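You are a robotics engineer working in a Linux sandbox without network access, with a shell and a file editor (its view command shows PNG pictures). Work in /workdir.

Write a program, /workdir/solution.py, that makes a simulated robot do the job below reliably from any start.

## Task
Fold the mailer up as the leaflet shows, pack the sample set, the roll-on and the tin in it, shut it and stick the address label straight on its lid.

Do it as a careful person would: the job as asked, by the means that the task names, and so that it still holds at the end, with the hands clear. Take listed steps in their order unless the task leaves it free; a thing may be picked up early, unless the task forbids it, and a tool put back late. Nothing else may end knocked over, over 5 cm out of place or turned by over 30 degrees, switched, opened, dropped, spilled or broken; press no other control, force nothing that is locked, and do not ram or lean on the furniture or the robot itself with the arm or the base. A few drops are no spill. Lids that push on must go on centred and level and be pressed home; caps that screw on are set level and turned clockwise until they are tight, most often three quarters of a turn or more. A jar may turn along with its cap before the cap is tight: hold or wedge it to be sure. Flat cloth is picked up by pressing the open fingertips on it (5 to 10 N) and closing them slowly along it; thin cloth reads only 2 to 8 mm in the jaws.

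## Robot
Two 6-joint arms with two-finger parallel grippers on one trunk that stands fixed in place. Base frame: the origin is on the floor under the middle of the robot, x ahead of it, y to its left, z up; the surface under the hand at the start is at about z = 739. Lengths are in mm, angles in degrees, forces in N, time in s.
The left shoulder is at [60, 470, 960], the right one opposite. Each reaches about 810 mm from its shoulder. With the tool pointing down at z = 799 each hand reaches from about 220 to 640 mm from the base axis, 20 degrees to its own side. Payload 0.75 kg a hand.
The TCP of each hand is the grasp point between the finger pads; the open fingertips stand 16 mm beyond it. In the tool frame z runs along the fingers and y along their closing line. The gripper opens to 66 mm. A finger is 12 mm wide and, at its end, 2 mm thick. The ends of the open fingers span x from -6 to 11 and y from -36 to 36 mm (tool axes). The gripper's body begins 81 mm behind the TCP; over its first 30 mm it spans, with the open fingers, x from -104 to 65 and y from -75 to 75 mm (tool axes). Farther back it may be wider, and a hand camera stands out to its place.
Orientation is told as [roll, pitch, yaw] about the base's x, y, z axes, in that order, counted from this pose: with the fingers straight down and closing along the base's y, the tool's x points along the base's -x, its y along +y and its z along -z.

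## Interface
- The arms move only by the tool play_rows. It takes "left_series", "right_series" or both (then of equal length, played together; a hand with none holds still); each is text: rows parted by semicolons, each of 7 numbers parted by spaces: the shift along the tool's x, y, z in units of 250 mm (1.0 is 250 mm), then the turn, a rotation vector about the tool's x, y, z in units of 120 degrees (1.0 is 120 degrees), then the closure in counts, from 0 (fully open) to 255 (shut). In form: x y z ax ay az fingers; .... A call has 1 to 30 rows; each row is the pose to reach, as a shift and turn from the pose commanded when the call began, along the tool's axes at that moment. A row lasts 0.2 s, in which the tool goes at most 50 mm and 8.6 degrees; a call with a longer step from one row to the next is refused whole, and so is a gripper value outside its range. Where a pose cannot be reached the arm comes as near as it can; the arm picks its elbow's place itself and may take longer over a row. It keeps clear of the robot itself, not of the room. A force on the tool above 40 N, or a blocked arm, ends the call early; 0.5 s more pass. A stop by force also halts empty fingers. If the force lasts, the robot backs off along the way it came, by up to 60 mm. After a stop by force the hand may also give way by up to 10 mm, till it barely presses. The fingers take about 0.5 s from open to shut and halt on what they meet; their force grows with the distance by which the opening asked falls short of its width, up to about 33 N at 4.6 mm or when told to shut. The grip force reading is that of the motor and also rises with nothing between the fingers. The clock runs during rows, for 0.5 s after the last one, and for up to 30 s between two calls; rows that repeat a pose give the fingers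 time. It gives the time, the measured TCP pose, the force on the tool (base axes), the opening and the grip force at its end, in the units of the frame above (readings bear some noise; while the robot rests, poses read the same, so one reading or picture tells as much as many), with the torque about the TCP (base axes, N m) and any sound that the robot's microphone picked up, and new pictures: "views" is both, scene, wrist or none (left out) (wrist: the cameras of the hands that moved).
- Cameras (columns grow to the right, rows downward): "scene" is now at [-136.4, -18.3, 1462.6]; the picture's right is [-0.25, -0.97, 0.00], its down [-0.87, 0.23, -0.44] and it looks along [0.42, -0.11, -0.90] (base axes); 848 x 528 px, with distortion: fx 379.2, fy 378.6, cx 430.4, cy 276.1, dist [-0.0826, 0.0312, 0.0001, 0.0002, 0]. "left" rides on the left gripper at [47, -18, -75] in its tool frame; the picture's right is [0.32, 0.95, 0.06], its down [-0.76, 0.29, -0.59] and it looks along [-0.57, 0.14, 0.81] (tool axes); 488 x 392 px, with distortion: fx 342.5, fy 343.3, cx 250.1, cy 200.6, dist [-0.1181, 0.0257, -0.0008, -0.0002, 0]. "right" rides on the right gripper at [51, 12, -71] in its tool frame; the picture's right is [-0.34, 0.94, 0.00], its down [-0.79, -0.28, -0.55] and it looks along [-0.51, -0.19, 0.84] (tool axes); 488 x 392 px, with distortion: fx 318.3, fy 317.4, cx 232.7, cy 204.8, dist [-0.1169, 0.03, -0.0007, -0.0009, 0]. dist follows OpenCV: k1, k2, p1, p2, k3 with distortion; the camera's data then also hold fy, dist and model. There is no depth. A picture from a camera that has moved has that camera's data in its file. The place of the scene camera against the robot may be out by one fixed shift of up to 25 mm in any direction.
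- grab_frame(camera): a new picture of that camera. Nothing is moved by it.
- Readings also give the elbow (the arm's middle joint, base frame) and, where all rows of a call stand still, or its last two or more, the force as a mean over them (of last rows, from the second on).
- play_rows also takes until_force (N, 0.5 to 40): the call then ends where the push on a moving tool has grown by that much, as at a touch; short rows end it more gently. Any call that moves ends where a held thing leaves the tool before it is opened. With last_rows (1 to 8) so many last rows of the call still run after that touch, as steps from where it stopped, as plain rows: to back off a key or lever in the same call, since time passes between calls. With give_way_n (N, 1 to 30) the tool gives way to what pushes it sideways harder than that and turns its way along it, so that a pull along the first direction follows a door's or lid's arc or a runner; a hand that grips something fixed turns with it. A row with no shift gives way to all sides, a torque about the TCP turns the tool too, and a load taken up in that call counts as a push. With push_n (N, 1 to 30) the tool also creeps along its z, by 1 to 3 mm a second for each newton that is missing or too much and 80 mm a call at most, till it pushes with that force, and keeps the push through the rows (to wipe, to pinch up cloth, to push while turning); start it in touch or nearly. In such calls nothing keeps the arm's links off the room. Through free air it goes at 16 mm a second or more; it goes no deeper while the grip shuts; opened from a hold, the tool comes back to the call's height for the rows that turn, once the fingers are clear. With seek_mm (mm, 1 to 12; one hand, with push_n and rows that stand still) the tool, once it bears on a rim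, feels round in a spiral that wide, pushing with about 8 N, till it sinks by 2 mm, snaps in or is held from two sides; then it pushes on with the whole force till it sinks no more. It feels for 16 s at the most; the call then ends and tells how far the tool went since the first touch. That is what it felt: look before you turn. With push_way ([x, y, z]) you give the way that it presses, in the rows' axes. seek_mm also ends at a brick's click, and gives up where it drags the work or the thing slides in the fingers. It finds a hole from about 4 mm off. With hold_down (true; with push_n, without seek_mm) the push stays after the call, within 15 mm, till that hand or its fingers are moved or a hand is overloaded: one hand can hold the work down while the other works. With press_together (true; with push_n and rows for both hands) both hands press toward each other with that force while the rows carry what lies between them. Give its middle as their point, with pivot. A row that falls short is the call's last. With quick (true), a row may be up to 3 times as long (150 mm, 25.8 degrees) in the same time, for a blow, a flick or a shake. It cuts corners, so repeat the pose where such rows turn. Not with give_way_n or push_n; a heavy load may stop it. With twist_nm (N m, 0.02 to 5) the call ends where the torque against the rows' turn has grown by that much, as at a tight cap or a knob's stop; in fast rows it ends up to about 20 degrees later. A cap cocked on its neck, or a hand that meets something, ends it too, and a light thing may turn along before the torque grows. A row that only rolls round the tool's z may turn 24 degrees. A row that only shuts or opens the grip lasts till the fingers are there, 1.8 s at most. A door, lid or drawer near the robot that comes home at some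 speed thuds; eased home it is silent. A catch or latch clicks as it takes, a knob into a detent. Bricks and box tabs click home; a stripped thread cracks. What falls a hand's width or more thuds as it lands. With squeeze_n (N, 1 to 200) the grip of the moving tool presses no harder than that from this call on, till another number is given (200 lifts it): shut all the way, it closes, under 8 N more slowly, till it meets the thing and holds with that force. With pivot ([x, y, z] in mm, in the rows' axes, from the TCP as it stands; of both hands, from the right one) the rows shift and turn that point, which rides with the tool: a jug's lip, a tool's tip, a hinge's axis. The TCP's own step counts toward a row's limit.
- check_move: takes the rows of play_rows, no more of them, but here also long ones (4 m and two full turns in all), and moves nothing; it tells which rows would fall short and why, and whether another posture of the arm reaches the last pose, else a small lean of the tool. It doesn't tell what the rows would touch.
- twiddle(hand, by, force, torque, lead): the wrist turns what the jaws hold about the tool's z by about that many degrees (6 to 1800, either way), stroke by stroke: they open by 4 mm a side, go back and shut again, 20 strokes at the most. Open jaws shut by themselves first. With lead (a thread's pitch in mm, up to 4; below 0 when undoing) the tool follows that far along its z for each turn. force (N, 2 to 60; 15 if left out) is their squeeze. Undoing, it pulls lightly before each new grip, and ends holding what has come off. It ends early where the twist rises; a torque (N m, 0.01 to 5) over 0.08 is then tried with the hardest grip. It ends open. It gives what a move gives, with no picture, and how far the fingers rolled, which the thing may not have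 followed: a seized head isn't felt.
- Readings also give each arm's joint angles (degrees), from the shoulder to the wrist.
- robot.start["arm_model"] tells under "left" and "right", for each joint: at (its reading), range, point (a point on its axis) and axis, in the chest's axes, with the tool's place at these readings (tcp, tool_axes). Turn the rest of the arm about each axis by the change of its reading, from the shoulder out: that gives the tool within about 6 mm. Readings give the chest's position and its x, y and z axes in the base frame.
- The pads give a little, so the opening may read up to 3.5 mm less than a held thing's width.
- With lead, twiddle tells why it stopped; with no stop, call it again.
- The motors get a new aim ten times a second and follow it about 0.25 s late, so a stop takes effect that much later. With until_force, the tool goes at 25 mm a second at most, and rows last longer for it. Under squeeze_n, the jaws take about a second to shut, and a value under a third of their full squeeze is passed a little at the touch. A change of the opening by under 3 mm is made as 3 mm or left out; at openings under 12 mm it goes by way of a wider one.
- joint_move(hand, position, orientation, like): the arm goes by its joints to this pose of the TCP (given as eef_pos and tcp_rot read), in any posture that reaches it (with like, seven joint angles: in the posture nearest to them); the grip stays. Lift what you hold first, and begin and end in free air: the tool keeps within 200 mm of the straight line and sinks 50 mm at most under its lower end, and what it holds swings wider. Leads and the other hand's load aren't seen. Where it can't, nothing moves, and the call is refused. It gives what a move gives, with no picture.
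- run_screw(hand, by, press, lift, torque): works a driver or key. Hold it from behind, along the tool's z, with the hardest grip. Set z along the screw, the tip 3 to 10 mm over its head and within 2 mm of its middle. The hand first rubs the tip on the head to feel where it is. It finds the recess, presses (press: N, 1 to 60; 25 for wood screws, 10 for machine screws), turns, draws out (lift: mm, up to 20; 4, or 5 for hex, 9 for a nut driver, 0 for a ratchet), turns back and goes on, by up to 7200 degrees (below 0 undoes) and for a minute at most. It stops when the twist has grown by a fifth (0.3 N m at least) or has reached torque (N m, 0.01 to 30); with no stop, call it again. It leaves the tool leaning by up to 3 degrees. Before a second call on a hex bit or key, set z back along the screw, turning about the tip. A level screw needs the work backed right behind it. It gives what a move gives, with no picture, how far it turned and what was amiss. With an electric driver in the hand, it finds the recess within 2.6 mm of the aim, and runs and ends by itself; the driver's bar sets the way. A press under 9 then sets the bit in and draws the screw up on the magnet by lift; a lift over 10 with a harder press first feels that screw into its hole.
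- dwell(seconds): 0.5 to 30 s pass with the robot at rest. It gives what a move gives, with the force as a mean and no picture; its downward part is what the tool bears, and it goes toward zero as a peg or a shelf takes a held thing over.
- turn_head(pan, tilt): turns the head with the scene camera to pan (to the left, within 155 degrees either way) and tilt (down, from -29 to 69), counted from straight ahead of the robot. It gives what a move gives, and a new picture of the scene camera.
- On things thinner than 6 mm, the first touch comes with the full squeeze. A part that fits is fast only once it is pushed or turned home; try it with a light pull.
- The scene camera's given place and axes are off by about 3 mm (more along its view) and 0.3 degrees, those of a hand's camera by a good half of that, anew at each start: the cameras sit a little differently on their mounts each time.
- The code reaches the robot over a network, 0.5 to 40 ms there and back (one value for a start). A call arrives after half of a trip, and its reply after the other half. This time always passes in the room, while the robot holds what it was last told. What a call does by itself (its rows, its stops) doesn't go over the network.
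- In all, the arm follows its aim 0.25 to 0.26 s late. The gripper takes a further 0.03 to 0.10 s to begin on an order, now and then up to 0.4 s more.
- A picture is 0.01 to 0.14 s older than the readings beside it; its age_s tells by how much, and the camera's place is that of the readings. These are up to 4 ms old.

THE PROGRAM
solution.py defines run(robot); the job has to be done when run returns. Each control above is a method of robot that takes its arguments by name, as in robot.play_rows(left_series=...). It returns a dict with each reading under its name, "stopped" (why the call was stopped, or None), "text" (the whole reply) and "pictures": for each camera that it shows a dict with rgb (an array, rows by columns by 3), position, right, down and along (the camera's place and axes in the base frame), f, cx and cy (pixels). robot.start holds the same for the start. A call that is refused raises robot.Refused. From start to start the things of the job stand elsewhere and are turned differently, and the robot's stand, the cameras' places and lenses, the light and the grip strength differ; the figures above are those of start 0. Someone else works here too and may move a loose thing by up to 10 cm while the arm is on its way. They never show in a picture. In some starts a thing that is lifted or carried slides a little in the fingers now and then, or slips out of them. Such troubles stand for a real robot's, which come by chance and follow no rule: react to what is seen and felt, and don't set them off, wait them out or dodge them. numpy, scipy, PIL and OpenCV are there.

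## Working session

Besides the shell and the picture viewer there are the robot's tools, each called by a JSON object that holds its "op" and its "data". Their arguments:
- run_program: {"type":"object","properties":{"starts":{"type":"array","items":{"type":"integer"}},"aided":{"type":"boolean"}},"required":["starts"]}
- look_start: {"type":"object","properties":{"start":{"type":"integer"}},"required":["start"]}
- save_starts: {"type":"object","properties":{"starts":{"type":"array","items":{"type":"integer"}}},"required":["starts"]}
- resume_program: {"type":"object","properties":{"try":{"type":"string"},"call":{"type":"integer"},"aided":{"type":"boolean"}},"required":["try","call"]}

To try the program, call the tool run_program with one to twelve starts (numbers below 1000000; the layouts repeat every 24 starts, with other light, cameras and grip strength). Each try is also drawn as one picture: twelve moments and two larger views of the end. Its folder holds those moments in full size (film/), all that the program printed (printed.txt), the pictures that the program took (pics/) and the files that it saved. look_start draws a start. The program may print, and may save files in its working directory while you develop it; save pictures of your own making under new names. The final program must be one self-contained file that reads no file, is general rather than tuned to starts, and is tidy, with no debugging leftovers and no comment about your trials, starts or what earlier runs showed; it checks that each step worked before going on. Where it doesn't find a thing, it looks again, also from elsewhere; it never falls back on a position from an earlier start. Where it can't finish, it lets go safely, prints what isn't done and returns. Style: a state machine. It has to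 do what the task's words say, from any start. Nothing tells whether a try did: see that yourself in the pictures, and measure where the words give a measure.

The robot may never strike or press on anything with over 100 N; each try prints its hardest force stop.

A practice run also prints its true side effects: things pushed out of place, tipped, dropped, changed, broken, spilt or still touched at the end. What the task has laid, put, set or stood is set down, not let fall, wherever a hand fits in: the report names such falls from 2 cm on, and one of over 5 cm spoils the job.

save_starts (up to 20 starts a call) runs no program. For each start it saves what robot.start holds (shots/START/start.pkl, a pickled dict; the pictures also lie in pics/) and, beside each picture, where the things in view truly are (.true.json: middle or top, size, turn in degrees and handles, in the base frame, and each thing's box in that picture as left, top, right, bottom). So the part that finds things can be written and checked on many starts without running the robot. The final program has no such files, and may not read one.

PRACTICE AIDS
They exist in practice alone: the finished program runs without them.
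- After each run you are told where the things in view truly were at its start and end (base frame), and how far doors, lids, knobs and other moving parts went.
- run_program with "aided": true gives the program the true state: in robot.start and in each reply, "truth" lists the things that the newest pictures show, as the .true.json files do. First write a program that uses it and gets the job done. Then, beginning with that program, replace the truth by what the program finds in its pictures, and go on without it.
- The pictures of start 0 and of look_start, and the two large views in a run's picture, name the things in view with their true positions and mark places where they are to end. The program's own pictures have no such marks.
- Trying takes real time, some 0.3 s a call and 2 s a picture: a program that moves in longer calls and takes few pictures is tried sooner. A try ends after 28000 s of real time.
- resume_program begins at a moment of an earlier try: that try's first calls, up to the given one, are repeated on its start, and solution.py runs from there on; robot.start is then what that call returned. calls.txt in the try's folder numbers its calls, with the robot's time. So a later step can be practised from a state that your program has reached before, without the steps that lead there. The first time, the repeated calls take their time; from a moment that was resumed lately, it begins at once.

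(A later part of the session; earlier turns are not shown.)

```bash
cd /workdir/dev; cat src/60_hands.py
```

```text
# ---------------------------------------------------------------- handwork on the mailer

CREASE_STIFFNESS = 0.024
SETTING_TIME = 8
FULL_SQUEEZE = 200
RIDING_LEAN = 69
HOLDING_FORCE = {Hold.BACK_WALL: 11, Hold.FRONT_WALL: 18}


def spring_force(name, fold, rest, radius):
    """About how hard a panel pushes back, at this distance from its crease."""
    return CREASE_STIFFNESS * PANELS[name].width * np.clip(fold - rest, 0, 8 + 0.4 * fold) / radius


def set_after(fold):
    """About where a crease comes to rest after it has been held at this fold."""
    return 0.68 * (fold - 19)


def on_face(mailer, name, point, axes, gap=0.0):
    """The shut fingertips against the outer face of a panel, at a point of the blank. The axes are in the mailer's frame."""
    frame, axes = mailer.frame(name), mailer.place[:3, :3] @ axes
    bulge = np.abs(frame[:3, 2] @ axes) @ (6, 2, 0)
    return fingertip_at(apply(frame, (*point, -bulge - gap)), axes)


def astride(way, frame, gap):
    """Keeps the leading fingertip of this way where it is, and opens the jaws till the other is behind a panel."""
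    axes, tip = way.pose[:3, :3], apply(way.pose, (0, 0, FINGERTIP))
    slope = axes[:, 1] @ frame[:3, 2]
    opening = np.clip((apply(inverse(frame), tip)[2] + gap) / abs(slope), 0, FULL_OPENING)
    return fingertip_at(tip, axes, opening, np.sign(slope)).pushing(way.push)


def pinching(mailer, name, point, spin, opening=0.0, skew=0.0):
    """The fingers on both faces of a panel, pointing at its crease, with their ends on a point of the blank."""
    axes = turn("z", skew) @ attitude(spin, 90, heading(PANELS[name].outward))
    return fingertip_at((*point, CARD / 2), axes, opening).carried(mailer.frame(name))


class Hands:
    """Comings, goings and holds of the hands. Ways are drawn up in the mailer's frame."""

    def __init__(self, rig, eyes):
        self.rig = rig
        self.arms = rig.arms
        self.eyes = eyes

    @property
    def mailer(self):
        return self.eyes.mailer

    def tip(self, point, axes, opening=0.0, finger=0):
        return fingertip_at(point, axes, opening, finger).carried(self.mailer.place)

    def clearance(self, way, *but):
        """How far (mm) the hand stays from the things round it."""
        gaps = []
        for name, (frame, low, high) in self.eyes.obstacles().items():
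            points = apply(inverse(frame) @ way.pose, hand_points(way.opening))
            gaps.append(99 if name in but else np.linalg.norm(points - np.clip(points, low, high), axis=1).min())
        return min(gaps)

    def reaching(self, side, point, spin):
        """Tool axes for a fingertip at this point of the table: leant toward the shoulder as far as the reach asks."""
        back = self.arms[side].shoulder - point[:2]
        return attitude(spin, np.interp(np.linalg.norm(back), (540, 690), (0, 50)), heading(back))

    def station(self, side, way):
        """The same attitude at the hand's waiting place, where it has room to turn."""
        return Way(pose((350, np.clip(self.mailer.place[1, 3], -60, 60) + SIDES[side] * 280, 230), way.pose[:3, :3]), way.opening)

    def round_lid(self, side, way):
        """Out to the side from a way, from where the station can be reached without meeting the upright lid."""
        s, (_, y, z) = SIDES[side], way.pose[:3, 3]
        return way.shifted((0, s * max(0, 270 - s * (y - np.clip(self.mailer.place[1, 3], -60, 60))), max(0, 130 - z)))

    def prepare(self, side, *ways):
        if self.arms[side].hold:
            self.release(side)
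        self.rig.swing(side, [self.station(side, ways[0]), *ways])

    def approach(self, side, plan, *loose):
        """Takes the hand to the first way of a plan (lists of ways), looks from there and draws the plan up afresh."""
        ways = sum(plan(), [])
        self.prepare(side, *ways)
        self.rig.move(side, ways[0])
        self.eyes.observe(side, *loose)
        check(gap(plan()[0][0].pose, ways[0].pose)[0] < 50, "the mailer is no longer as it was")
        return plan()

    def easiest(self, side, plan, choices):
        """The plan for the first of these choices that the arm can follow with ease, or else for the best of them."""
        return max((partial(plan, choice) for choice in choices), key=lambda chosen: self.arms[side].ease(sum(chosen(), [])))

    def leave(self, side, *ways, looking_at=None):
        """Follows these ways, looks how the folds that are named (with the angles hoped for) stand, and goes to the station."""
        arm, station = self.arms[side], self.station(side, ways[-1])
        self.rig.move(side, *ways)
        if looking_at:
            self.eyes.expect(looking_at)
            self.eyes.observe(side, *looking_at)
        if arm.room(arm.q, [arm.aim, station]) > 0:
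            self.rig.move(side, station)
        else:
            self.rig.swing(side, [station])

    def release(self, side):
        """Unloads a hand, opens it unless it only presses, and takes it away."""
        arm = self.arms[side]
        hold, arm.hold = arm.hold, None
        way = Way(arm.pose, arm.aim.opening)
        if gap(way.pose, self.station(side, way).pose)[0] < 30:
            return
        free = way if hold == Hold.PRESS else way.opened(max(way.opening, arm.opening + 16))
        self.rig.move(side, way, free, squeeze_n=FULL_SQUEEZE)
        clear = np.clip(200 - way.pose[2, 3], 0, 110)
        away = free.raised(clear) if way.pose[2, 2] < -0.85 else free.withdrawn(0.8 * clear)
        self.leave(side, away, self.round_lid(side, away))

    def hold_down(self, side, point, axes, force, opening=0.0):
        def plan():
            return [[self.tip(point, axes, opening).raised(height) for height in (110, 0)]]

        self.touch_down({side: self.approach(side, plan)[0][-1]}, force)
        self.arms[side].hold = Hold.PRESS

    def hold_wall_top(self, side):
        s = SIDES[side]
        if not self.arms[side].hold:
            self.hold_down(side, (-28, s * 90.5, 78), attitude(-s * 90, 37, s * 90), 19, 42)

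    def touch_down(self, ways, force, height=110):
        """Sets the fingertips down and presses from where they have come to rest."""
        self.rig.move_both({side: [*map(way.raised, (height, 12, 4, 1.5)), way.raised(1.5).pushing((0, 0, -5))] for side, way in ways.items()})
        self.rig.move_both({side: [Way(self.arms[side].pose, way.opening).pushing((0, 0, -force))] for side, way in ways.items()})

    def drag(self, sides, start, goal, force=6):
        """Slides what these hands press on or grip from one place on the table to another."""
        paths = {}
        for side in sides:
            ways = [self.arms[side].aim.carried(blend(start, goal, t) @ inverse(start)) for t in np.linspace(0, 1, 7)]
            paths[side] = [b.pushing((0, 0, -force) + 2.5 * unit(b.pose[:3, 3] - a.pose[:3, 3])) for a, b in zip(ways, ways[1:])]
        self.rig.move_both(paths, speed=50)


class Folding(Hands):
    """The motions that fold the mailer."""

    def slide_blank(self, goal):
        """Slides the blank over the table with a fingertip of each hand."""
        holds = {}
        for side, s in SIDES.items():
            on_wall, on_ear = apply(self.mailer.place, [(30, s * 150, CARD), (100, s * 125, CARD)])
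            point = on_wall if on_wall[0] > 290 else on_ear
            holds[side] = fingertip_at(point, self.reaching(side, point, heading(self.mailer.place[:3, 0])))
            self.prepare(side, holds[side], holds[side].carried(goal @ inverse(self.mailer.place)))
        self.touch_down(holds, 6)
        self.drag(SIDES, self.mailer.place, goal)
        self.eyes.mailer = self.mailer.moved(goal)
        self.rig.move_both({side: [arm.aim.raised(5), arm.aim.raised(100), self.station(side, arm.aim)] for side, arm in self.arms.items()})
        self.eyes.observe()

    def slide_held(self, side, goal):
        """Slides the mailer with the hand that holds it."""
        self.drag([side], self.mailer.place, goal)
        self.bear_down(side)
        self.eyes.mailer = self.mailer.moved(goal)
        self.eyes.observe()

    def flap_finger(self, name, along, spin, rake=0.0):
        """Gives the ways of the outer open finger at a flap's free edge: by fold, distance beyond the edge and lean."""
        panel = PANELS[name]
        finger = int(np.sign(attitude(spin)[:, 1] @ panel.outward))

        def way(fold, beyond, lean=12, opening=FULL_OPENING):
            point = apply(panel.swing(fold), (*panel.point(along, panel.length + beyond), 0))
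            return self.tip(point, attitude(spin, lean, heading(panel.outward)) @ turn("y", -rake), opening, finger)

        return way

    def crank_back_ear(self, far=50):
        """Lifts the flat left back ear off the table by friction on its free edge, so that it keeps a slight fold."""
        name = "left back ear"
        finger, arm = self.flap_finger(name, 76, 0), self.arms["left"]

        def inward(fold):
            return unit(finger(fold, 0).pose[:3, 3] - finger(fold, 1).pose[:3, 3])

        self.approach("left", lambda: [[finger(0, 8).raised(110), finger(0, 8)]])
        self.rig.move("left", *map(finger(0, 8).raised, (60, 10, 3)), finger(0, 8).raised(1).pushing((0, 0, -4)))
        table = 1 + arm.lag[2]
        against = finger(0, -4).raised(table)
        self.rig.move("left", finger(0, 8).raised(table), against, against, against.pushing(3 * inward(0)), speed=15)
        shift = arm.pose[:3, 3] - finger(0, 0).pose[:3, 3]
        self.rig.move("left", *(finger(fold, 0).shifted(shift).pushing(10 * inward(fold)) for fold in (0, 0, *steps(0, far, 9))), speed=100)
        self.rig.move("left", finger(far, 12), finger(25, 14), speed=100)
        self.leave("left", arm.aim.raised(80), looking_at={name: 18})

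    def lift_back_wall(self, far=80):
        """Slips a finger under the cranked left back ear, pinches the ear and lifts the back wall by it."""
        wall, ear = "back wall", "left back ear"
        finger = self.flap_finger(ear, 102, 0, 8)

        def grip(fold, bend, skew, lifting):
            mailer = self.mailer.folded({wall: fold, ear: bend})
            force = lifting * spring_force(wall, fold, 0, 90) * mailer.frame(wall)[:3, 2]
            return pinching(mailer, ear, (106, 122), 0, 0, skew).pushing(force)

        def plan(skew):
            rest = self.mailer.folds[wall] * (self.mailer.folds[wall] > 4)
            swing = self.mailer.place @ PANELS[wall].swing(rest) @ inverse(self.mailer.place)
            under = [finger(fold, beyond, 40).carried(swing) for fold, beyond in ((8, 14), (5, 6), (5, -7), (17, -14), (32, -22), (48, -28))]
            return ([under[0].raised(90), *under], [grip(fold, 51 - (fold - rest) / 3, skew, True) for fold in steps(rest, far, 6)],
                    [grip(fold, 28, skew, False) for fold in steps(far - 6, far - 38, 10)])

        under, lift, lower = self.approach("left", self.easiest("left", plan, (-22, -16, -10, -27)))
        self.rig.move("left", *under[:2])
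        self.rig.move("left", *under[1:], lift[0].opened(8), lift[0], speed=50)
        self.rig.move("left", *lift, speed=80)
        self.rig.wait(SETTING_TIME)
        self.rig.move("left", *lower, lower[-1].opened(20), speed=80)
        self.leave("left", lower[-1].opened(20).withdrawn(70), looking_at={wall: set_after(far), ear: 27})

    def lift_front_wall(self, far=58):
        """Rocks the blank by its back wall, so that a finger gets under the front wall, and bends that wall up."""
        name, axes = "front wall", attitude(90, 18, 90)
        finger = self.flap_finger(name, 25, 90, 20)

        def rocking(degrees):
            point = apply(PANELS["back wall"].swing(self.mailer.folds["back wall"] - degrees), (118, 50, CARD + 2))
            return self.tip(point, axes, FULL_OPENING, -1)

        def under(fold, force):
            return finger(fold, -11, 18).pushing(force * self.mailer.place[:3, :3] @ (cos(fold / 2), 0, sin(fold / 2)))

        self.approach("right", lambda: [[finger(19, 11, 18).raised(100), finger(19, 11, 18)]])
        self.approach("left", lambda: [[rocking(0).shifted((-40, 60, 70)), rocking(0)]], "back wall")
        self.rig.move("right", finger(19, 11, 18))
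        self.rig.move("left", rocking(-20), rocking(0), rocking(13), speed=60)
        self.rig.move("right", under(11, 0), speed=40)
        self.rig.move("left", rocking(0), rocking(-10), speed=25)
        floor = self.tip((28, 50, CARD + 2), axes)
        self.rig.move_both({"left": [floor.raised(40), floor.raised(12), floor, floor.pushing((0, 0, -10)), floor.pushing((0, 0, -20))],
                            "right": [*(under(11, force) for force in (0, 0, 1.5, 3)), *(under(fold, 3.5) for fold in steps(11, far, 6))]}, 80)
        self.arms["left"].hold = Hold.PRESS
        self.rig.wait(SETTING_TIME / 2)
        self.leave("right", under(30, 0), finger(17, 9, 18), finger(17, 9, 18).raised(90), looking_at={name: set_after(far)})

    def fold_front_wall(self, far):
        name = "front wall"
        finger = self.flap_finger(name, 25, 90, 20)

        def over(fold, rest):
            beyond, lean = (np.interp(fold, (rest - 6, rest + 25, rest + 60, 160), values) for values in ((-1, -6, -12, -12), (13, 15, 20, 35)))
            force = spring_force(name, fold, 0, 71 + beyond) * self.mailer.folded({name: max(fold, 60)}).frame(name)[:3, 2]
            return finger(fold, beyond, lean, np.interp(fold, (60, 110), (66, 30))).pushing(force)

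        def plan():
            rest = self.mailer.folds[name]
            start = finger(rest - 8, 8, 13)
            return [start.raised(110), start], [over(fold, rest) for fold in steps(rest - 8, far, 6)]

        down, ways = self.approach("right", plan)
        self.rig.move("right", *down)
        self.rig.move("right", *ways, speed=80)
        self.rig.wait(SETTING_TIME)
        back = [finger(fold, -12, 25, 30) for fold in steps(far, 75, 10)]
        self.leave("right", *back, back[-1].raised(70), looking_at={name: set_after(far - 5), "right front ear": -11, "left front ear": -11})

    def behind_back_wall(self, fold, gap=0.0):
        """The left hand's jaws round the back wall's edge, with the rear finger on the wall."""
        axes = turn("x", np.interp(fold, (28, 70), (25, 0))) @ turn("z", np.interp(fold, (28, 90), (-11, -15))) @ attitude(0, 90, 90)
        along, depth, opening = (np.interp(fold, (45, 85), values) for values in ((116, 121), (12, 25), (50, 14)))
        return fingertip_at((along, 95 - depth, -gap), axes, opening, 1).carried(self.mailer.folded({"back wall": fold}).frame("back wall"))

    def hold_back_wall(self, upright=92):
        """Raises the back wall with a finger of the left hand behind it, and shuts the jaws on it."""
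        def plan():
            rest = self.mailer.folds["back wall"]
            start, folds = self.behind_back_wall(rest, 6), steps(rest, upright, 6)
            return [start.withdrawn(90), start], [way.pushing(-spring_force("back wall", fold, rest, 57) * way.pose[:3, 1])
                                                  for fold, way in zip(folds, map(self.behind_back_wall, folds))]

        near, lift = self.approach("left", plan, "back wall")
        shut = Way(lift[-1].pose @ pose((0, (lift[-1].opening - CARD) / 2, 0)), 0, lift[-1].push)
        self.rig.move("left", *near)
        self.rig.move("left", *lift, shut, shut, speed=80)
        self.arms["left"].hold = Hold.BACK_WALL
        self.bear_down("left")
        self.eyes.expect({"back wall": 90, "left back ear": 4})

    def release(self, side):
        """A back wall that no side wall holds up yet is lowered till it rests."""
        if self.arms[side].hold != Hold.BACK_WALL or self.mailer.folds["right outer wall"] > 80:
            super().release(side)
            return
        rest = self.behind_back_wall(set_after(90), 8)
        self.arms[side].hold = None
        self.rig.move(side, *map(self.behind_back_wall, steps(90, set_after(90), 6)), rest, speed=80)
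        self.leave(side, rest.withdrawn(90), looking_at={"back wall": set_after(90)})

    def hold_front_wall(self):
        def grip(fold, opening):
            return pinching(self.mailer.folded({"front wall": fold}), "front wall", (-104, -50), -90, opening, 22)

        def plan():
            near = grip(self.mailer.folds["front wall"], 26)
            return [near.withdrawn(90), near], [grip(89, 12), grip(89, 0), grip(89, 0)]

        near, shut = self.approach("right", plan)
        self.rig.move("right", *near, *shut)
        self.arms["right"].hold = Hold.FRONT_WALL
        self.bear_down("right")

    def bear_down(self, side):
        """Presses the mailer on the table by the wall that this hand grips."""
        arm = self.arms[side]
        if arm.opening < CARD / 4:
            arm.hold = None
            raise Trouble(f"the {side} hand has no hold of the wall")
        self.rig.move(side, Way(arm.pose).pushing((0, 0, -HOLDING_FORCE[arm.hold])))

    def roll_in(self, side, name, along, far):
        """One finger folds a back ear or a wing in while the other comes to back the upright panel that it hangs on."""
        s = SIDES[side]

        def way(fold, gap=0.0, swerve=0.0):
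            mailer, radius = self.mailer.folded({name: fold}), np.interp(fold, (20, 60, 120), (44, 40, 32))
            spin, lean, toward = (np.interp(fold, (0, 90), values) for values in ((-66 - swerve, -84), (54, 63), (62 + swerve, 84)))
            force = spring_force(name, fold, self.mailer.folds[name], radius) * mailer.frame(name)[:3, 2] * (gap == 0)
            wall = mailer.frame(PANELS[name].parent)
            force -= min(0, force @ wall[:3, 2]) * wall[:3, 2]
            leading = on_face(mailer, name, PANELS[name].point(along, radius), attitude(s * spin, lean, s * toward), gap)
            return astride(leading.pushing(force), wall, np.interp(fold, (30, 80, 110, 135), (0, 9, 9, 0)) + gap)

        def plan(swerve):
            rest = self.mailer.folds[name]
            near = way(rest, 10, swerve)
            return [near.withdrawn(60), near], [way(fold, 0, swerve) for fold in steps(rest, far, 7)]

        near, over = self.approach(side, self.easiest(side, plan, (0, 5, 10)), name)
        self.rig.move(side, *near)
        self.rig.move(side, *over, speed=80)
        self.rig.wait(SETTING_TIME)
        self.leave(side, way(120, 4), way(100, 4), way(90, 10), way(90, 10).withdrawn(80), looking_at={name: set_after(far - 4)})

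    def roll_back_ear(self, side, far):
        self.roll_in(side, side + " back ear", 104, far)

    def roll_wing(self, side, far):
        self.roll_in(side, side + " lid wing", 198, far)

    def twist(self, side, name, point, spin, skew, far, lead=0.0):
        """Takes a flap by its faces, turns it well over, and lets go where it will come to rest.

        The lead (degrees) takes the front wall inward against the push of its bent ear."""
        def grip(fold, opening=0.0, lead=0.0):
            rest, wall = self.mailer.folds[name], self.mailer.folds["front wall"]
            mailer = self.mailer.folded({name: fold, "front wall": np.interp(fold, (rest, rest + 30), (wall, min(wall, 88))) + lead})
            return pinching(mailer, name, point, spin, opening, skew)

        def plan(least):
            rest = max(self.mailer.folds[name], least)
            return ([grip(rest, 32).withdrawn(75), grip(rest, 32)],
                    [grip(fold, 0, np.interp(fold, (far - 55, far), (0, lead))) for fold in steps(rest, far, 6.5)])

        near, over = self.approach(side, self.easiest(side, plan, (-20, -3)), name)
        self.rig.move(side, *near, over[0], *over)
        self.rig.wait(SETTING_TIME)
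        rest = min(far - 35, 90)
        back, free = [grip(fold, 0, lead) for fold in steps(far, rest, 6.5)], grip(rest - 6, 28, lead)
        self.leave(side, *back, free, free.withdrawn(80), looking_at={name: set_after(far - 4)})

    def twist_front_ear(self, side, far):
        wall_is_free = self.arms["right"].hold != Hold.FRONT_WALL
        self.twist(side, side + " front ear", (-107, SIDES[side] * 133), 0, SIDES[side] * 104, far, 10 * wall_is_free)

    def twist_wing(self, side, far):
        self.twist(side, side + " lid wing", (203, SIDES[side] * 131), 0, SIDES[side] * -60, far)

    def twist_tuck(self, far):
        self.twist("right", "tuck flap", (284, -66), 90, -70, far)

    def raise_lid(self):
        """Takes a half-shut lid by its tuck flap and bends it back upright."""
        def grip(fold, opening=0.0):
            return pinching(self.mailer.folded({"lid": fold}), "tuck flap", (288, -66), -90, opening, -97)

        def plan():
            rest = self.mailer.folds["lid"]
            return [grip(rest, 28).withdrawn(75), grip(rest, 28)], list(map(grip, steps(rest, 0, 5)))

        near, up = self.approach("right", plan, "lid", "tuck flap")
        self.rig.move("right", *near, up[0], *up, speed=80)
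        self.rig.wait(SETTING_TIME)
        free = grip(8, 28)
        self.leave("right", grip(8), free, free.withdrawn(80), looking_at={"lid": 12})

    def side_finger(self, side, finger, v, z, lean, opening):
        """A fingertip (the inner one +1, the outer one -1) at a side wall, the jaws closing across the wall.

        The tool is never quite upright, which would take the forearm's roll to its limit."""
        s, short = SIDES[side], max(0, self.arms[side].offsets[3] + 0.5)
        rake = np.interp(v, (100, 200), (0, 6)) + np.interp(lean, (0, 25), (-11 - 0.8 * short, 0))
        return self.tip((-35, s * v, z), attitude(180, max(lean, short / 2), s * 90) @ turn("y", rake), opening, s * finger)

    def raise_side(self, side, tilt):
        """The other hand tilts the mailer, so that a finger gets under this side wall and bends it up and over."""
        holder, outer, top = self.arms[OTHER[side]], side + " outer wall", side + " wall top"

        def finger(v, z, lean=35):
            return self.side_finger(side, -1, v, z, lean, FULL_OPENING)

        def under(fold, gap=0.0):
            """From 90 degrees on, the outer wall stands and the rest bends over its top."""
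            v, z = 71 * vec(cos(min(fold, 90)), sin(min(fold, 90))) + 58 * vec(cos(fold), sin(fold)) + (98.3, 1.5)
            return finger(v + (1.5 + gap) * sin(fold), z - (1.5 + gap) * cos(fold))

        self.approach(side, lambda: [[finger(260, 120, 25), finger(260, 8, 25), under(90), under(185), self.riding(side, RIDING_LEAN)]])
        level, edge = holder.aim, self.mailer.place @ spot(0, -SIDES[side] * 99)
        self.rig.move(side, finger(260, 8, 25))
        self.rig.move(holder.side, level.carried(edge @ pose(axes=turn("x", SIDES[side] * tilt)) @ inverse(edge)).pushing((0, 0, -2)), speed=10)
        self.rig.move(side, finger(241, 5, 27), finger(234, 12, 28), finger(228, 28, 30), speed=50)
        self.rig.move(holder.side, level, speed=10)
        self.rig.move(side, *map(under, steps(22, 185, 12)), speed=90)
        self.rig.wait(SETTING_TIME)
        self.rig.move(side, *map(under, steps(175, 130, 15)), finger(125, 122), finger(170, 105), finger(215, 125))
        self.eyes.expect({outer: set_after(90), top: 35, side + " inner wall": 15})
        self.eyes.observe(side, outer, top, outer)

    def riding(self, side, lean, share=1.0):
        """The inner finger's pad on the inner edge of a side wall's top, with a share of the force that creases it."""
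        depth, slack, inward = (np.interp(lean, (0, RIDING_LEAN), values) for values in ((20, 7), (0, 3.5), (0, 9)))
        way = self.side_finger(side, 1, 90.5 - depth * sin(lean), 74 - depth * cos(lean), lean, (9.3 + slack + depth * sin(lean)) / cos(lean))
        return way.pushing(share * self.mailer.place[:3, :3] @ (0, -SIDES[side] * inward, -np.interp(lean, (0, 50), (8, 21))))

    def roll_side(self, side, goal):
        """Rolls a raised side wall up over the ears, creases its top and rolls on; half way, the mailer is slid to the goal."""
        arm, riding = self.arms[side], partial(self.riding, side)
        up = [self.side_finger(side, 1, *key) for key in ((225, 140, 42, 0), (225, 36, 42, 0), (180, 40, 42, 0), (163, 62, 50, 15),
                                                          (135, 83, 60, 35), (100, 92, 68, 55), (86, 86, RIDING_LEAN, 58))]
        onward = [riding(35), *(riding(lean).carried(goal @ inverse(self.mailer.place)) for lean in (35, 0))]
        if arm.room(arm.q, [arm.aim, *up, *onward]) < 1:
            self.prepare(side, *up, *onward)
        self.rig.move(side, *up[:2])
        self.rig.move(side, *up[1:], *(riding(RIDING_LEAN, share) for share in steps(0, 1, 0.125)), speed=70)
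        self.rig.wait(SETTING_TIME)
        self.rig.move(side, *map(riding, steps(RIDING_LEAN, 35, 9)), riding(35, 0.4), speed=70)
        if gap(self.mailer.place, goal)[0] > 20:
            self.drag(SIDES, self.mailer.place, goal)
            self.bear_down(OTHER[side])
            self.eyes.mailer = self.mailer.moved(goal)
        self.rig.move(side, *map(riding, steps(35, 0, 9)), speed=70)
        self.eyes.expect({f"{side} {name}": 90 for name in ("outer wall", "wall top", "front ear", "back ear")} | {side + " inner wall": 65})
        self.eyes.observe()

    def latch_side(self, side):
        """Squeezes the inner wall's foot out to its slots and works the wall down till the tabs click in."""
        arm, clicks = self.arms[side], self.rig.clicks

        def clamp(z, opening):
            return self.side_finger(side, -1, 99.8, z, 0, opening)

        self.rig.move(side, clamp(60, 22), clamp(40, 30), clamp(12, 38), speed=50)
        self.rig.move(side, clamp(13, 20), clamp(15, 9), clamp(16, 9).opened(0), speed=15)
        self.rig.wait(SETTING_TIME / 2)
        self.rig.move(side, clamp(15, 11).opened(16), clamp(35, 11).opened(16), speed=40)
        for squeeze in (15, 10, 7):
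            if self.rig.clicks == clicks:
                self.rig.move(side, clamp(35, 11).opened(16), clamp(35, 9).opened(0), squeeze_n=squeeze)
                for force in (20, 28):
                    self.rig.move(side, Way(arm.pose).pushing((0, 0, -force)), speed=40)
                self.rig.move(side, Way(arm.pose), Way(arm.pose, 16), squeeze_n=FULL_SQUEEZE)

    def seat_side(self, side):
        """Presses a side wall's top down till the tabs are fully home, and lets go of the wall."""
        lift = [self.side_finger(side, 1, *key) for key in ((86, 80, 0, 20), (86, 84, 35, 35), (86, 82, RIDING_LEAN, 58))]
        self.rig.move(side, *lift, *(self.riding(side, RIDING_LEAN, share) for share in steps(0, 1, 0.125)), speed=70)
        self.rig.wait(SETTING_TIME / 2)
        self.eyes.expect({side + " wall top": 86, side + " inner wall": 94})
        away = [self.side_finger(side, 1, *key) for key in ((95, 105, 50, 58), (110, 140, 25, 58))]
        self.leave(side, lift[-1], *away, looking_at={side + " outer wall": 90})

    def lid_axes(self, fold):
        return turn("y", np.interp(fold, (0, 55, 68, 90), (0, -20, -20, 10))) @ attitude(90, 40, -90)

    def on_lid(self, fold):
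        way = on_face(self.mailer.folded({"lid": fold}), "lid", (198, -35), self.lid_axes(fold))
        return Way(way.pose @ pose((0, FULL_OPENING / 2, 0)), FULL_OPENING)

    def tuck_in(self):
        """With one finger on the tuck flap and one behind the lid, bends the flap right over and leads it in behind the front wall."""
        def fork(lid, tuck, gap=0.0):
            mailer = self.mailer.folded({"lid": lid, "tuck flap": tuck})
            leading = on_face(mailer, "tuck flap", (284, -35), self.lid_axes(lid), gap)
            return astride(leading, mailer.frame("lid"), np.interp(tuck, (70, 100), (8, 1)) + gap)

        def plan():
            lid, tuck = self.mailer.folds["lid"], self.mailer.folds["tuck flap"]
            keys = np.array([(lid, tuck), (np.clip(lid + 10, 25, 38), max(tuck, 80)), (40, 104), (46, 121), (62, 121), (69, 109)])
            above = fork(lid, tuck, 10)
            return ([above.withdrawn(60).shifted((0, -80, 0)), above.withdrawn(50), above],
                    [fork(*(a + (b - a) * t)) for a, b in zip(keys, keys[1:]) for t in (1 / 3, 2 / 3, 1)], [self.on_lid(92)])

        near, lead, _ = self.approach("right", plan, "tuck flap")
        self.rig.move("right", *near)
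        self.rig.move("right", *lead, self.on_lid(74), self.on_lid(76), speed=60)

    def press_lid(self):
        if gap(self.arms["right"].pose, self.on_lid(76).pose)[0] > 30:
            self.approach("right", lambda: [[self.on_lid(76).raised(70), self.on_lid(92)]])
        level = 181 - self.mailer.folds["back wall"]
        self.rig.move("right", *map(self.on_lid, steps(76, level, 4)), self.on_lid(level).pushing((0, 0, -8)), speed=60)
        self.rig.wait(SETTING_TIME)
        self.eyes.expect({"left lid wing": 90, "right lid wing": 90})
        self.leave("right", self.on_lid(level).raised(10), self.on_lid(70).raised(65), looking_at={"lid": 91, "tuck flap": 89})
```

```bash
cd /workdir/dev; cat src/20_mailer.py src/50_eyes.py
```

```text
# ---------------------------------------------------------------- the mailer's shape
# The mailer's own frame has its origin on the table under the middle of the floor,
# x toward the lid, y to the left and z up. Outlines are those of the flat blank.

CARD = 3.0
THUMB_NOTCH = 13.0


@dataclass
class Panel:
    parent: str
    hinge: np.ndarray
    outward: np.ndarray
    outline: np.ndarray

    @property
    def length(self):
        return np.ptp(self.outline @ self.outward[:2])

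    @property
    def width(self):
        return np.ptp(self.outline @ self.outward[1::-1])

    def point(self, along, radius):
        """The point of the blank at this place along the crease and this far from it."""
        return np.where(self.outward[:2] == 0, along, (self.hinge + radius * self.outward)[:2])

    def swing(self, degrees):
        R = turn(np.cross(self.outward, (0, 0, 1)), degrees)
        return pose(self.hinge - R @ self.hinge, R)


def make_panels():
    def panel(parent, hinge, outward, outline, mirror=(1, 1)):
        outline = np.array(outline, float) * mirror
        if cv2.contourArea(outline.astype(np.float32), True) < 0:
            outline = outline[::-1]
        return Panel(parent, vec(*vec(*hinge) * mirror, CARD / 2), vec(*vec(*outward) * mirror, 0), outline)

    def across(half):
        return half + [(x, -y) for x, y in half[::-1]]

    def along(half):
        return half + [(-x, y) for x, y in half[::-1]]

    panels = {
        "floor": panel("", (0, 0), (1, 0), across([(-58.8, 98.3), (58.8, 98.3)])),
        "front wall": panel("floor", (-58.8, 0), (-1, 0), across([(-58.8, 95), (-129.8, 95)])),
        "back wall": panel("floor", (58.8, 0), (1, 0), across([(58.8, 95), (129.8, 95)])),
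        "lid": panel("back wall", (129.8, 0), (1, 0), across([(129.8, 87), (244.3, 87)])),
        "tuck flap": panel("lid", (244.3, 0), (1, 0), across([(244.3, 82.4), (290, 82.4), (302.5, 75), (308.8, 61)])),
    }
    ear = [(61.5, 95), (61.5, 150), (112, 150), (127, 123), (127.5, 95)]
    wing = [(242, 87), (216, 149), (181, 149), (166, 139.5), (153, 128.3), (142.7, 116.3), (134.5, 101), (131, 87)]
    for side, s in SIDES.items():
        for name, parent, start, half in (("outer wall", "floor", 98.3, [(60.3, 98.3), (60.3, 169.2)]),
                                          ("wall top", side + " outer wall", 169.2, [(56.5, 169.2), (56.5, 176)]),
                                          ("inner wall", side + " wall top", 176, [(56, 176), (54, 246)])):
            panels[f"{side} {name}"] = panel(parent, (0, start), (0, 1), along(half), (1, s))
        panels[side + " front ear"] = panel("front wall", (61.5, 95), (0, 1), ear, (-1, s))
        panels[side + " back ear"] = panel("back wall", (61.5, 95), (0, 1), ear, (1, s))
        panels[side + " lid wing"] = panel("lid", (198, 87), (0, 1), wing, (1, s))
    return panels


PANELS = make_panels()


def outline_marks(outline, spacing):
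    """Points along a counter-clockwise outline, with the directions along it and out of it."""
    marks = []
    for a, b in zip(outline, np.roll(outline, -1, 0)):
        count = max(1, round(np.linalg.norm(b - a) / spacing))
        x, y = unit(b - a)
        marks += [((*(a + (b - a) * (i + 0.5) / count), 0), (x, y, 0), (y, -x, 0)) for i in range(count)]
    return np.array(marks).transpose(1, 0, 2)


def make_marks():
    """The marks on all panels' edges: where they are, whose they are, and which crease (if any) they lie on."""
    marks, owners, creases = [], [], []
    for i, (name, panel) in enumerate(PANELS.items()):
        own = outline_marks(panel.outline, 6)
        own = own[:, (own[0, :, 0] > -129) | (np.abs(own[0, :, 1]) > THUMB_NOTCH)]
        own[0, :, 2] = CARD / 2
        crease = np.full(own.shape[1], -1)
        for k, (other, joined) in enumerate(PANELS.items()):
            if joined.parent and name in (other, joined.parent):
                crease[np.abs((own[0] - joined.hinge) @ joined.outward) < 0.1] = k
        marks.append(own)
        owners.append(np.full(len(crease), i))
        creases.append(crease)
    return np.concatenate(marks, 1), np.concatenate(owners), np.concatenate(creases)


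MARKS, MARK_OWNERS, MARK_CREASES = make_marks()


@dataclass
class Mailer:
    """Where the mailer lies and how far each of its creases is folded."""

    place: np.ndarray
    folds: dict = field(default_factory=lambda: dict.fromkeys(PANELS, 0.0))

    def folded(self, changes):
        return Mailer(self.place, {**self.folds, **changes})

    def moved(self, place):
        return Mailer(place, self.folds)

    def frame(self, name):
        """Takes points of the flat blank to where this panel now has them."""
        panel = PANELS[name]
        return self.frame(panel.parent) @ panel.swing(self.folds[name]) if panel.parent else self.place

    @cached_property
    def frames(self):
        return np.array([self.frame(name) for name in PANELS])

    def edges(self):
        frames = self.frames[MARK_OWNERS]
        points, along, outward = np.einsum("nij,knj->kni", frames[:, :3, :3], MARKS)
        return points + frames[:, :3, 3], along, outward

    def corners(self):
        return [apply(frame, np.insert(panel.outline, 2, CARD / 2, 1)) for frame, panel in zip(self.frames, PANELS.values())]

    def tucked_in(self):
        """Whether the tuck flap's edge is down behind the front wall."""
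        edge = apply(self.frame("tuck flap"), (*PANELS["tuck flap"].point(0, PANELS["tuck flap"].length), 0))
        return self.folds["lid"] > 58 and apply(inverse(self.frame("front wall")), edge)[2] > -2 * CARD

    def first_hit(self, eye, points):
        """How far beyond each point (mm) the sight line through it first meets card."""
        nearest = np.full(len(points), np.inf)
        for frame, panel in zip(self.frames, PANELS.values()):
            start, rays = apply(inverse(frame), eye), (points - eye) @ frame[:3, :3]
            share = (CARD / 2 - start[2]) / np.where(rays[:, 2] == 0, 1e-9, rays[:, 2])
            normals = (np.roll(panel.outline, -1, 0) - panel.outline)[:, ::-1] * (1, -1)
            inside = np.all((start + share[:, None] * rays)[:, :2] @ normals.T <= np.sum(panel.outline * normals, 1), 1)
            nearest = np.where(inside & (share > 0), np.minimum(nearest, share), nearest)
        return (nearest - 1) * np.linalg.norm(points - eye, axis=1)

    def seen_in(self, picture):
        """For each mark, the offset to the face of the card that is seen, and how its edge shows."""
        points, along, outward = self.edges()
        normals = self.frames[MARK_OWNERS, :3, 2]
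        sight = picture.eye - points
        pixel = np.linalg.norm(sight, axis=1) / picture.K[0, 0]
        across = np.cross(sight, along)
        across *= (np.sign(np.sum(across * outward, 1)) / np.linalg.norm(across, axis=1))[:, None]
        cut, facing = MARK_CREASES < 0, np.sum(sight * outward, 1) > 0.4 * np.linalg.norm(sight, axis=1)
        flat = np.array(list(self.folds.values()))[MARK_CREASES] < 25
        cues = np.where(cut, np.where(facing, Cue.CUT, Cue.SHADE), np.where(flat, Cue.CREASE, Cue.SHADE))
        cues[np.isinf(self.first_hit(picture.eye, points + across * (2 + 1.5 * pixel[:, None])))] = Cue.CARD
        cues[self.first_hit(picture.eye, points - 1.5 * outward) < -4] = Cue.HIDDEN
        cues[picture.at(picture.blocked, picture.project(points)) > 0.5] = Cue.HIDDEN
        face = np.sign(np.sum(normals * np.where((~cut & (cues == Cue.CARD))[:, None], across, sight), 1))
        return normals * (CARD / 2 * face * (cues != Cue.CUT))[:, None], cues
# ---------------------------------------------------------------- keeping track of things

GOODS_AREA = Grid((160, -200), (700, 440), 2.5)
LABEL_AREA = Grid((270, -620), (670, -170), 2.5)
FAIR_SUPPORT, GOOD_SUPPORT = 0.52, 0.62
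HEAD_POSES = ((0, 55), (-12, 60), (12, 50))
# The left hand's spin, lean, heading of lean and place, from where it looks over the table.
LOOKOUTS = ((0, 0, 0, 330, 440), (0, 30, 45, 300, 240), (150, 30, 135, 480, 300), (180, 30, 135, 480, 240),
            (-150, 15, 180, 480, 300), (-120, 15, 180, 300, 240))
# The left hand's spin, lean and heading of lean, the point of the blank that its camera looks at, and the distance.
CALIBRATION_VIEWS = (
    (0, 28, 90, 60, 130, 300), (0, 0, 0, 120, 110, 230), (0, 52, 90, 90, 90, 270), (-45, 45, 70, 150, 100, 240),
    (-90, 50, 90, 60, 110, 240), (-90, 20, 60, 120, 110, 200), (-90, 0, 0, 60, 150, 200), (90, 25, 90, 60, 60, 260),
    (180, 25, 90, 20, 160, 220), (180, 50, 90, 40, 100, 260), (180, 25, 180, 120, 110, 240))


def aloft(side, axes, x=340, y=300):
    return Way(pose((x, SIDES[side] * y, 240), axes), FULL_OPENING)


class Eyes:
    """What the cameras have shown of the mailer, the goods, the label and the table."""

    def __init__(self, rig):
        self.rig = rig
        self.scene = pose((0, 0, -ROUGH_TABLE_HEIGHT))
        self.mailer = Mailer(spot(320, 0))
        self.goods, self.packed = {}, {}
        self.label = self.table_edge = self.leaflet = None

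    def picture(self, camera):
        arm = self.rig.arms.get(camera)
        if arm:
            self.rig.wait(0.5)
        picture = Picture(self.rig.call("grab_frame", camera=camera)["pictures"][camera])
        picture.T = arm.pose @ arm.camera if arm else self.scene @ picture.T
        return picture

    def clear_view(self, side):
        self.rig.swing(side, [aloft(side, attitude(), 330, 440)])

    def find_blank(self):
        """Finds the flat mailer, and by it where the scene camera is over the table."""
        for pan, tilt in HEAD_POSES:
            self.rig.call("turn_head", pan=pan, tilt=tilt)
            picture = self.picture("scene")
            given = picture.T
            blank = match_outline(Mailer(spot(320, 0)), picture, range(-60, 61, 4), 320)
            fit = fit_camera(picture, blank, [20, 20, 20, 0.25, 0.25, 0.25, 4], (8, 6, 4, 3, 2, 2))
            if fit.support > 0.42:
                self.scene = picture.T @ inverse(given) @ self.scene
                self.mailer = blank.moved(blank.place @ spot(0, 0, fit.values[6]))
                return
        raise Trouble("the flat mailer is not seen")

    def sight_blank(self, side):
        """Looks at the blank from many postures of an arm. Gives the joint angles and camera poses."""
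        arm, s, sights = self.rig.arms[side], SIDES[side], []
        for spin, lean, toward, u, v, distance in CALIBRATION_VIEWS:
            axes = attitude(s * spin, lean, s * toward)
            position = apply(self.mailer.place, (u, s * v, 0)) - axes @ (distance * vec(-sin(21), 0, cos(21)) + arm.camera[:3, 3])
            least, nearer = (290, -999, LABEL.height + 45 - (hand_points(FULL_OPENING) @ axes[2]).min()), unit((*arm.shoulder - position[:2], 0))
            ways = [Way(pose(np.maximum(position + shift * nearer, least), axes), FULL_OPENING) for shift in range(0, 121, 30)]
            way = next((way for way in ways if arm.can_follow([way])), ways[-1])
            try:
                if arm.room(arm.q, [arm.aim, way]) < 5:
                    self.rig.move(side, aloft(side, arm.aim.pose[:3, :3]))
                    self.rig.swing(side, [aloft(side, axes), way])
                self.rig.move(side, way)
            except Trouble:
                continue
            seen, fit = locate_camera(self.picture(side), self.mailer)
            if fit.support > 0.33:
                sights.append((arm.q, seen, fit.information))
        self.rig.move(side, aloft(side, arm.aim.pose[:3, :3]))
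        self.clear_view(side)
        return sights

    def calibrate_arms(self):
        """Measures both arms against the blank, then lays the table's frame as near to the base frame as they allow."""
        arms, measured = self.rig.arms.values(), self.mailer.place
        for arm in arms:
            arm.correct(NO_CORRECTION)
            arm.aim = Way(arm.pose, arm.aim.opening)
            calibrate(arm, self.sight_blank(arm.side))
        check(gap(self.observe().place, measured)[0] < 3, "the blank has moved while the arms were measured against it")
        shift = spot(*-np.mean([apply(arm.footing, (350, 0, ROUGH_TABLE_HEIGHT))[:2] - (350, 0) for arm in arms], 0))
        self.scene, self.mailer = shift @ self.scene, self.mailer.moved(shift @ self.mailer.place)
        for arm in arms:
            arm.footing, arm.aim = shift @ arm.footing, arm.aim.carried(shift)

    def search_near(self, solid, picture, reach):
        """Finds a solid near where it is thought to be, and keeps it the same way round."""
        middle, yaw = solid.place[:2, 3], heading(solid.place[:3, 0])
        fit = best_fit([fit_solid(solid, picture), find_solid(solid, picture, Grid(middle - reach, middle + reach + 1, 2))])
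        if fit.support < FAIR_SUPPORT:
            return None
        place = fit.shape.place
        return fit.shape.moved(spot(*place[:2, 3], yaw + (not solid.round) * wrap(heading(place[:3, 0]) - yaw, 180)))

    def seek(self, name, solid, grid, side, *taken):
        """Finds a solid in the pictures taken or with the scene camera. Till it is plain to see, a free hand goes round and looks."""
        def pictures():
            yield from taken
            yield self.picture("scene")
            for spin, lean, toward, x, y in LOOKOUTS:
                self.rig.swing(side, [aloft(side, attitude(SIDES[side] * spin, lean, SIDES[side] * toward), x, y)])
                yield from map(self.picture, ("scene", side))

        fits = []
        for picture in pictures():
            fits.append(find_solid(solid, picture, grid))
            if fits[-1].support > GOOD_SUPPORT:
                break
        best = best_fit(fits)
        check(best.support > (FAIR_SUPPORT + GOOD_SUPPORT) / 2, f"the {name} is not seen")
        return best.shape

    def find_label(self):
        self.clear_view("right")
        self.label = self.seek("label", LABEL, LABEL_AREA, "right")

    def survey_table(self):
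        self.goods = {name: self.seek(name, solid, GOODS_AREA, "left") for name, solid in GOODS.items()}
        self.find_label()
        picture = self.picture("scene")
        x, y, _ = np.concatenate([*self.mailer.corners(), *(solid.corners() for solid in self.goods.values())]).max(0)
        edge, clarity = find_line(picture, (450, 0), 0, 400, (y - 20, 500))
        self.table_edge = edge if clarity > 0.19 else spot(450, y + 10)
        foot, clarity = find_line(picture, (0, -40), -90, 300, (x - 20, 740))
        self.leaflet = foot if clarity > 0.19 else spot(x + 15, 0, -90)

    def review_goods(self):
        """Looks whether any of the goods on the table lies elsewhere by now."""
        picture = self.picture("scene")
        for name, solid in self.goods.items():
            if not self.search_near(solid, picture, 12):
                fit = find_solid(solid, picture, GOODS_AREA)
                self.goods[name] = fit.shape if fit.support > GOOD_SUPPORT else solid

    def note_packed(self):
        """What has slipped from the fingers into the mailer counts as packed."""
        for name, solid in list(self.goods.items()):
            place = inverse(self.mailer.place) @ solid.place
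            if np.all(np.abs(place[:2, 3]) < (56, 86)):
                self.packed[name] = self.goods.pop(name).moved(place)

    def look_inside(self):
        """Measures with the left hand's camera where the packed goods lie on the mailer's floor."""
        place = self.observe("left").place
        picture = self.picture("left")
        picture.T = pose((0, 0, -CARD)) @ picture.T
        for name, solid in self.packed.items():
            found = self.search_near(solid.moved(place @ solid.place), picture, 22)
            self.packed[name] = found.moved(inverse(place) @ found.place) if found else solid

    def expect(self, folds):
        self.mailer = self.mailer.folded(folds)

    def observe(self, side=None, *loose):
        """Looks at the mailer with the scene camera and one hand's. The loose folds may be at any angle."""
        pictures = [self.picture(camera) for camera in (side, "scene") if camera]
        fit = track_mailer(self.mailer, pictures, loose)
        check(fit.support > 0.25, "the mailer is not recognised")
        self.mailer = fit.shape
        return self.mailer

    def obstacles(self):
        """Boxes (frame, low and high corner) round the robot's deck, the leaflet, the mailer's panels and the goods."""
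        boxes = {"deck": (self.rig.arms["left"].footing, (0, -600, 0), DECK_CORNER),
                 "leaflet": (self.leaflet @ pose(axes=turn("x", -20)), (-600, 0, -50), (600, 200, 400))}
        for frame, (name, panel) in zip(self.mailer.frames, PANELS.items()):
            boxes[name] = (frame, (*panel.outline.min(0), 0), (*panel.outline.max(0), CARD))
        for name, solid in self.goods.items():
            boxes[name] = (solid.place, (*5 - solid.size / 2, 0), (*solid.size / 2 - 5, solid.height))
        return boxes
```

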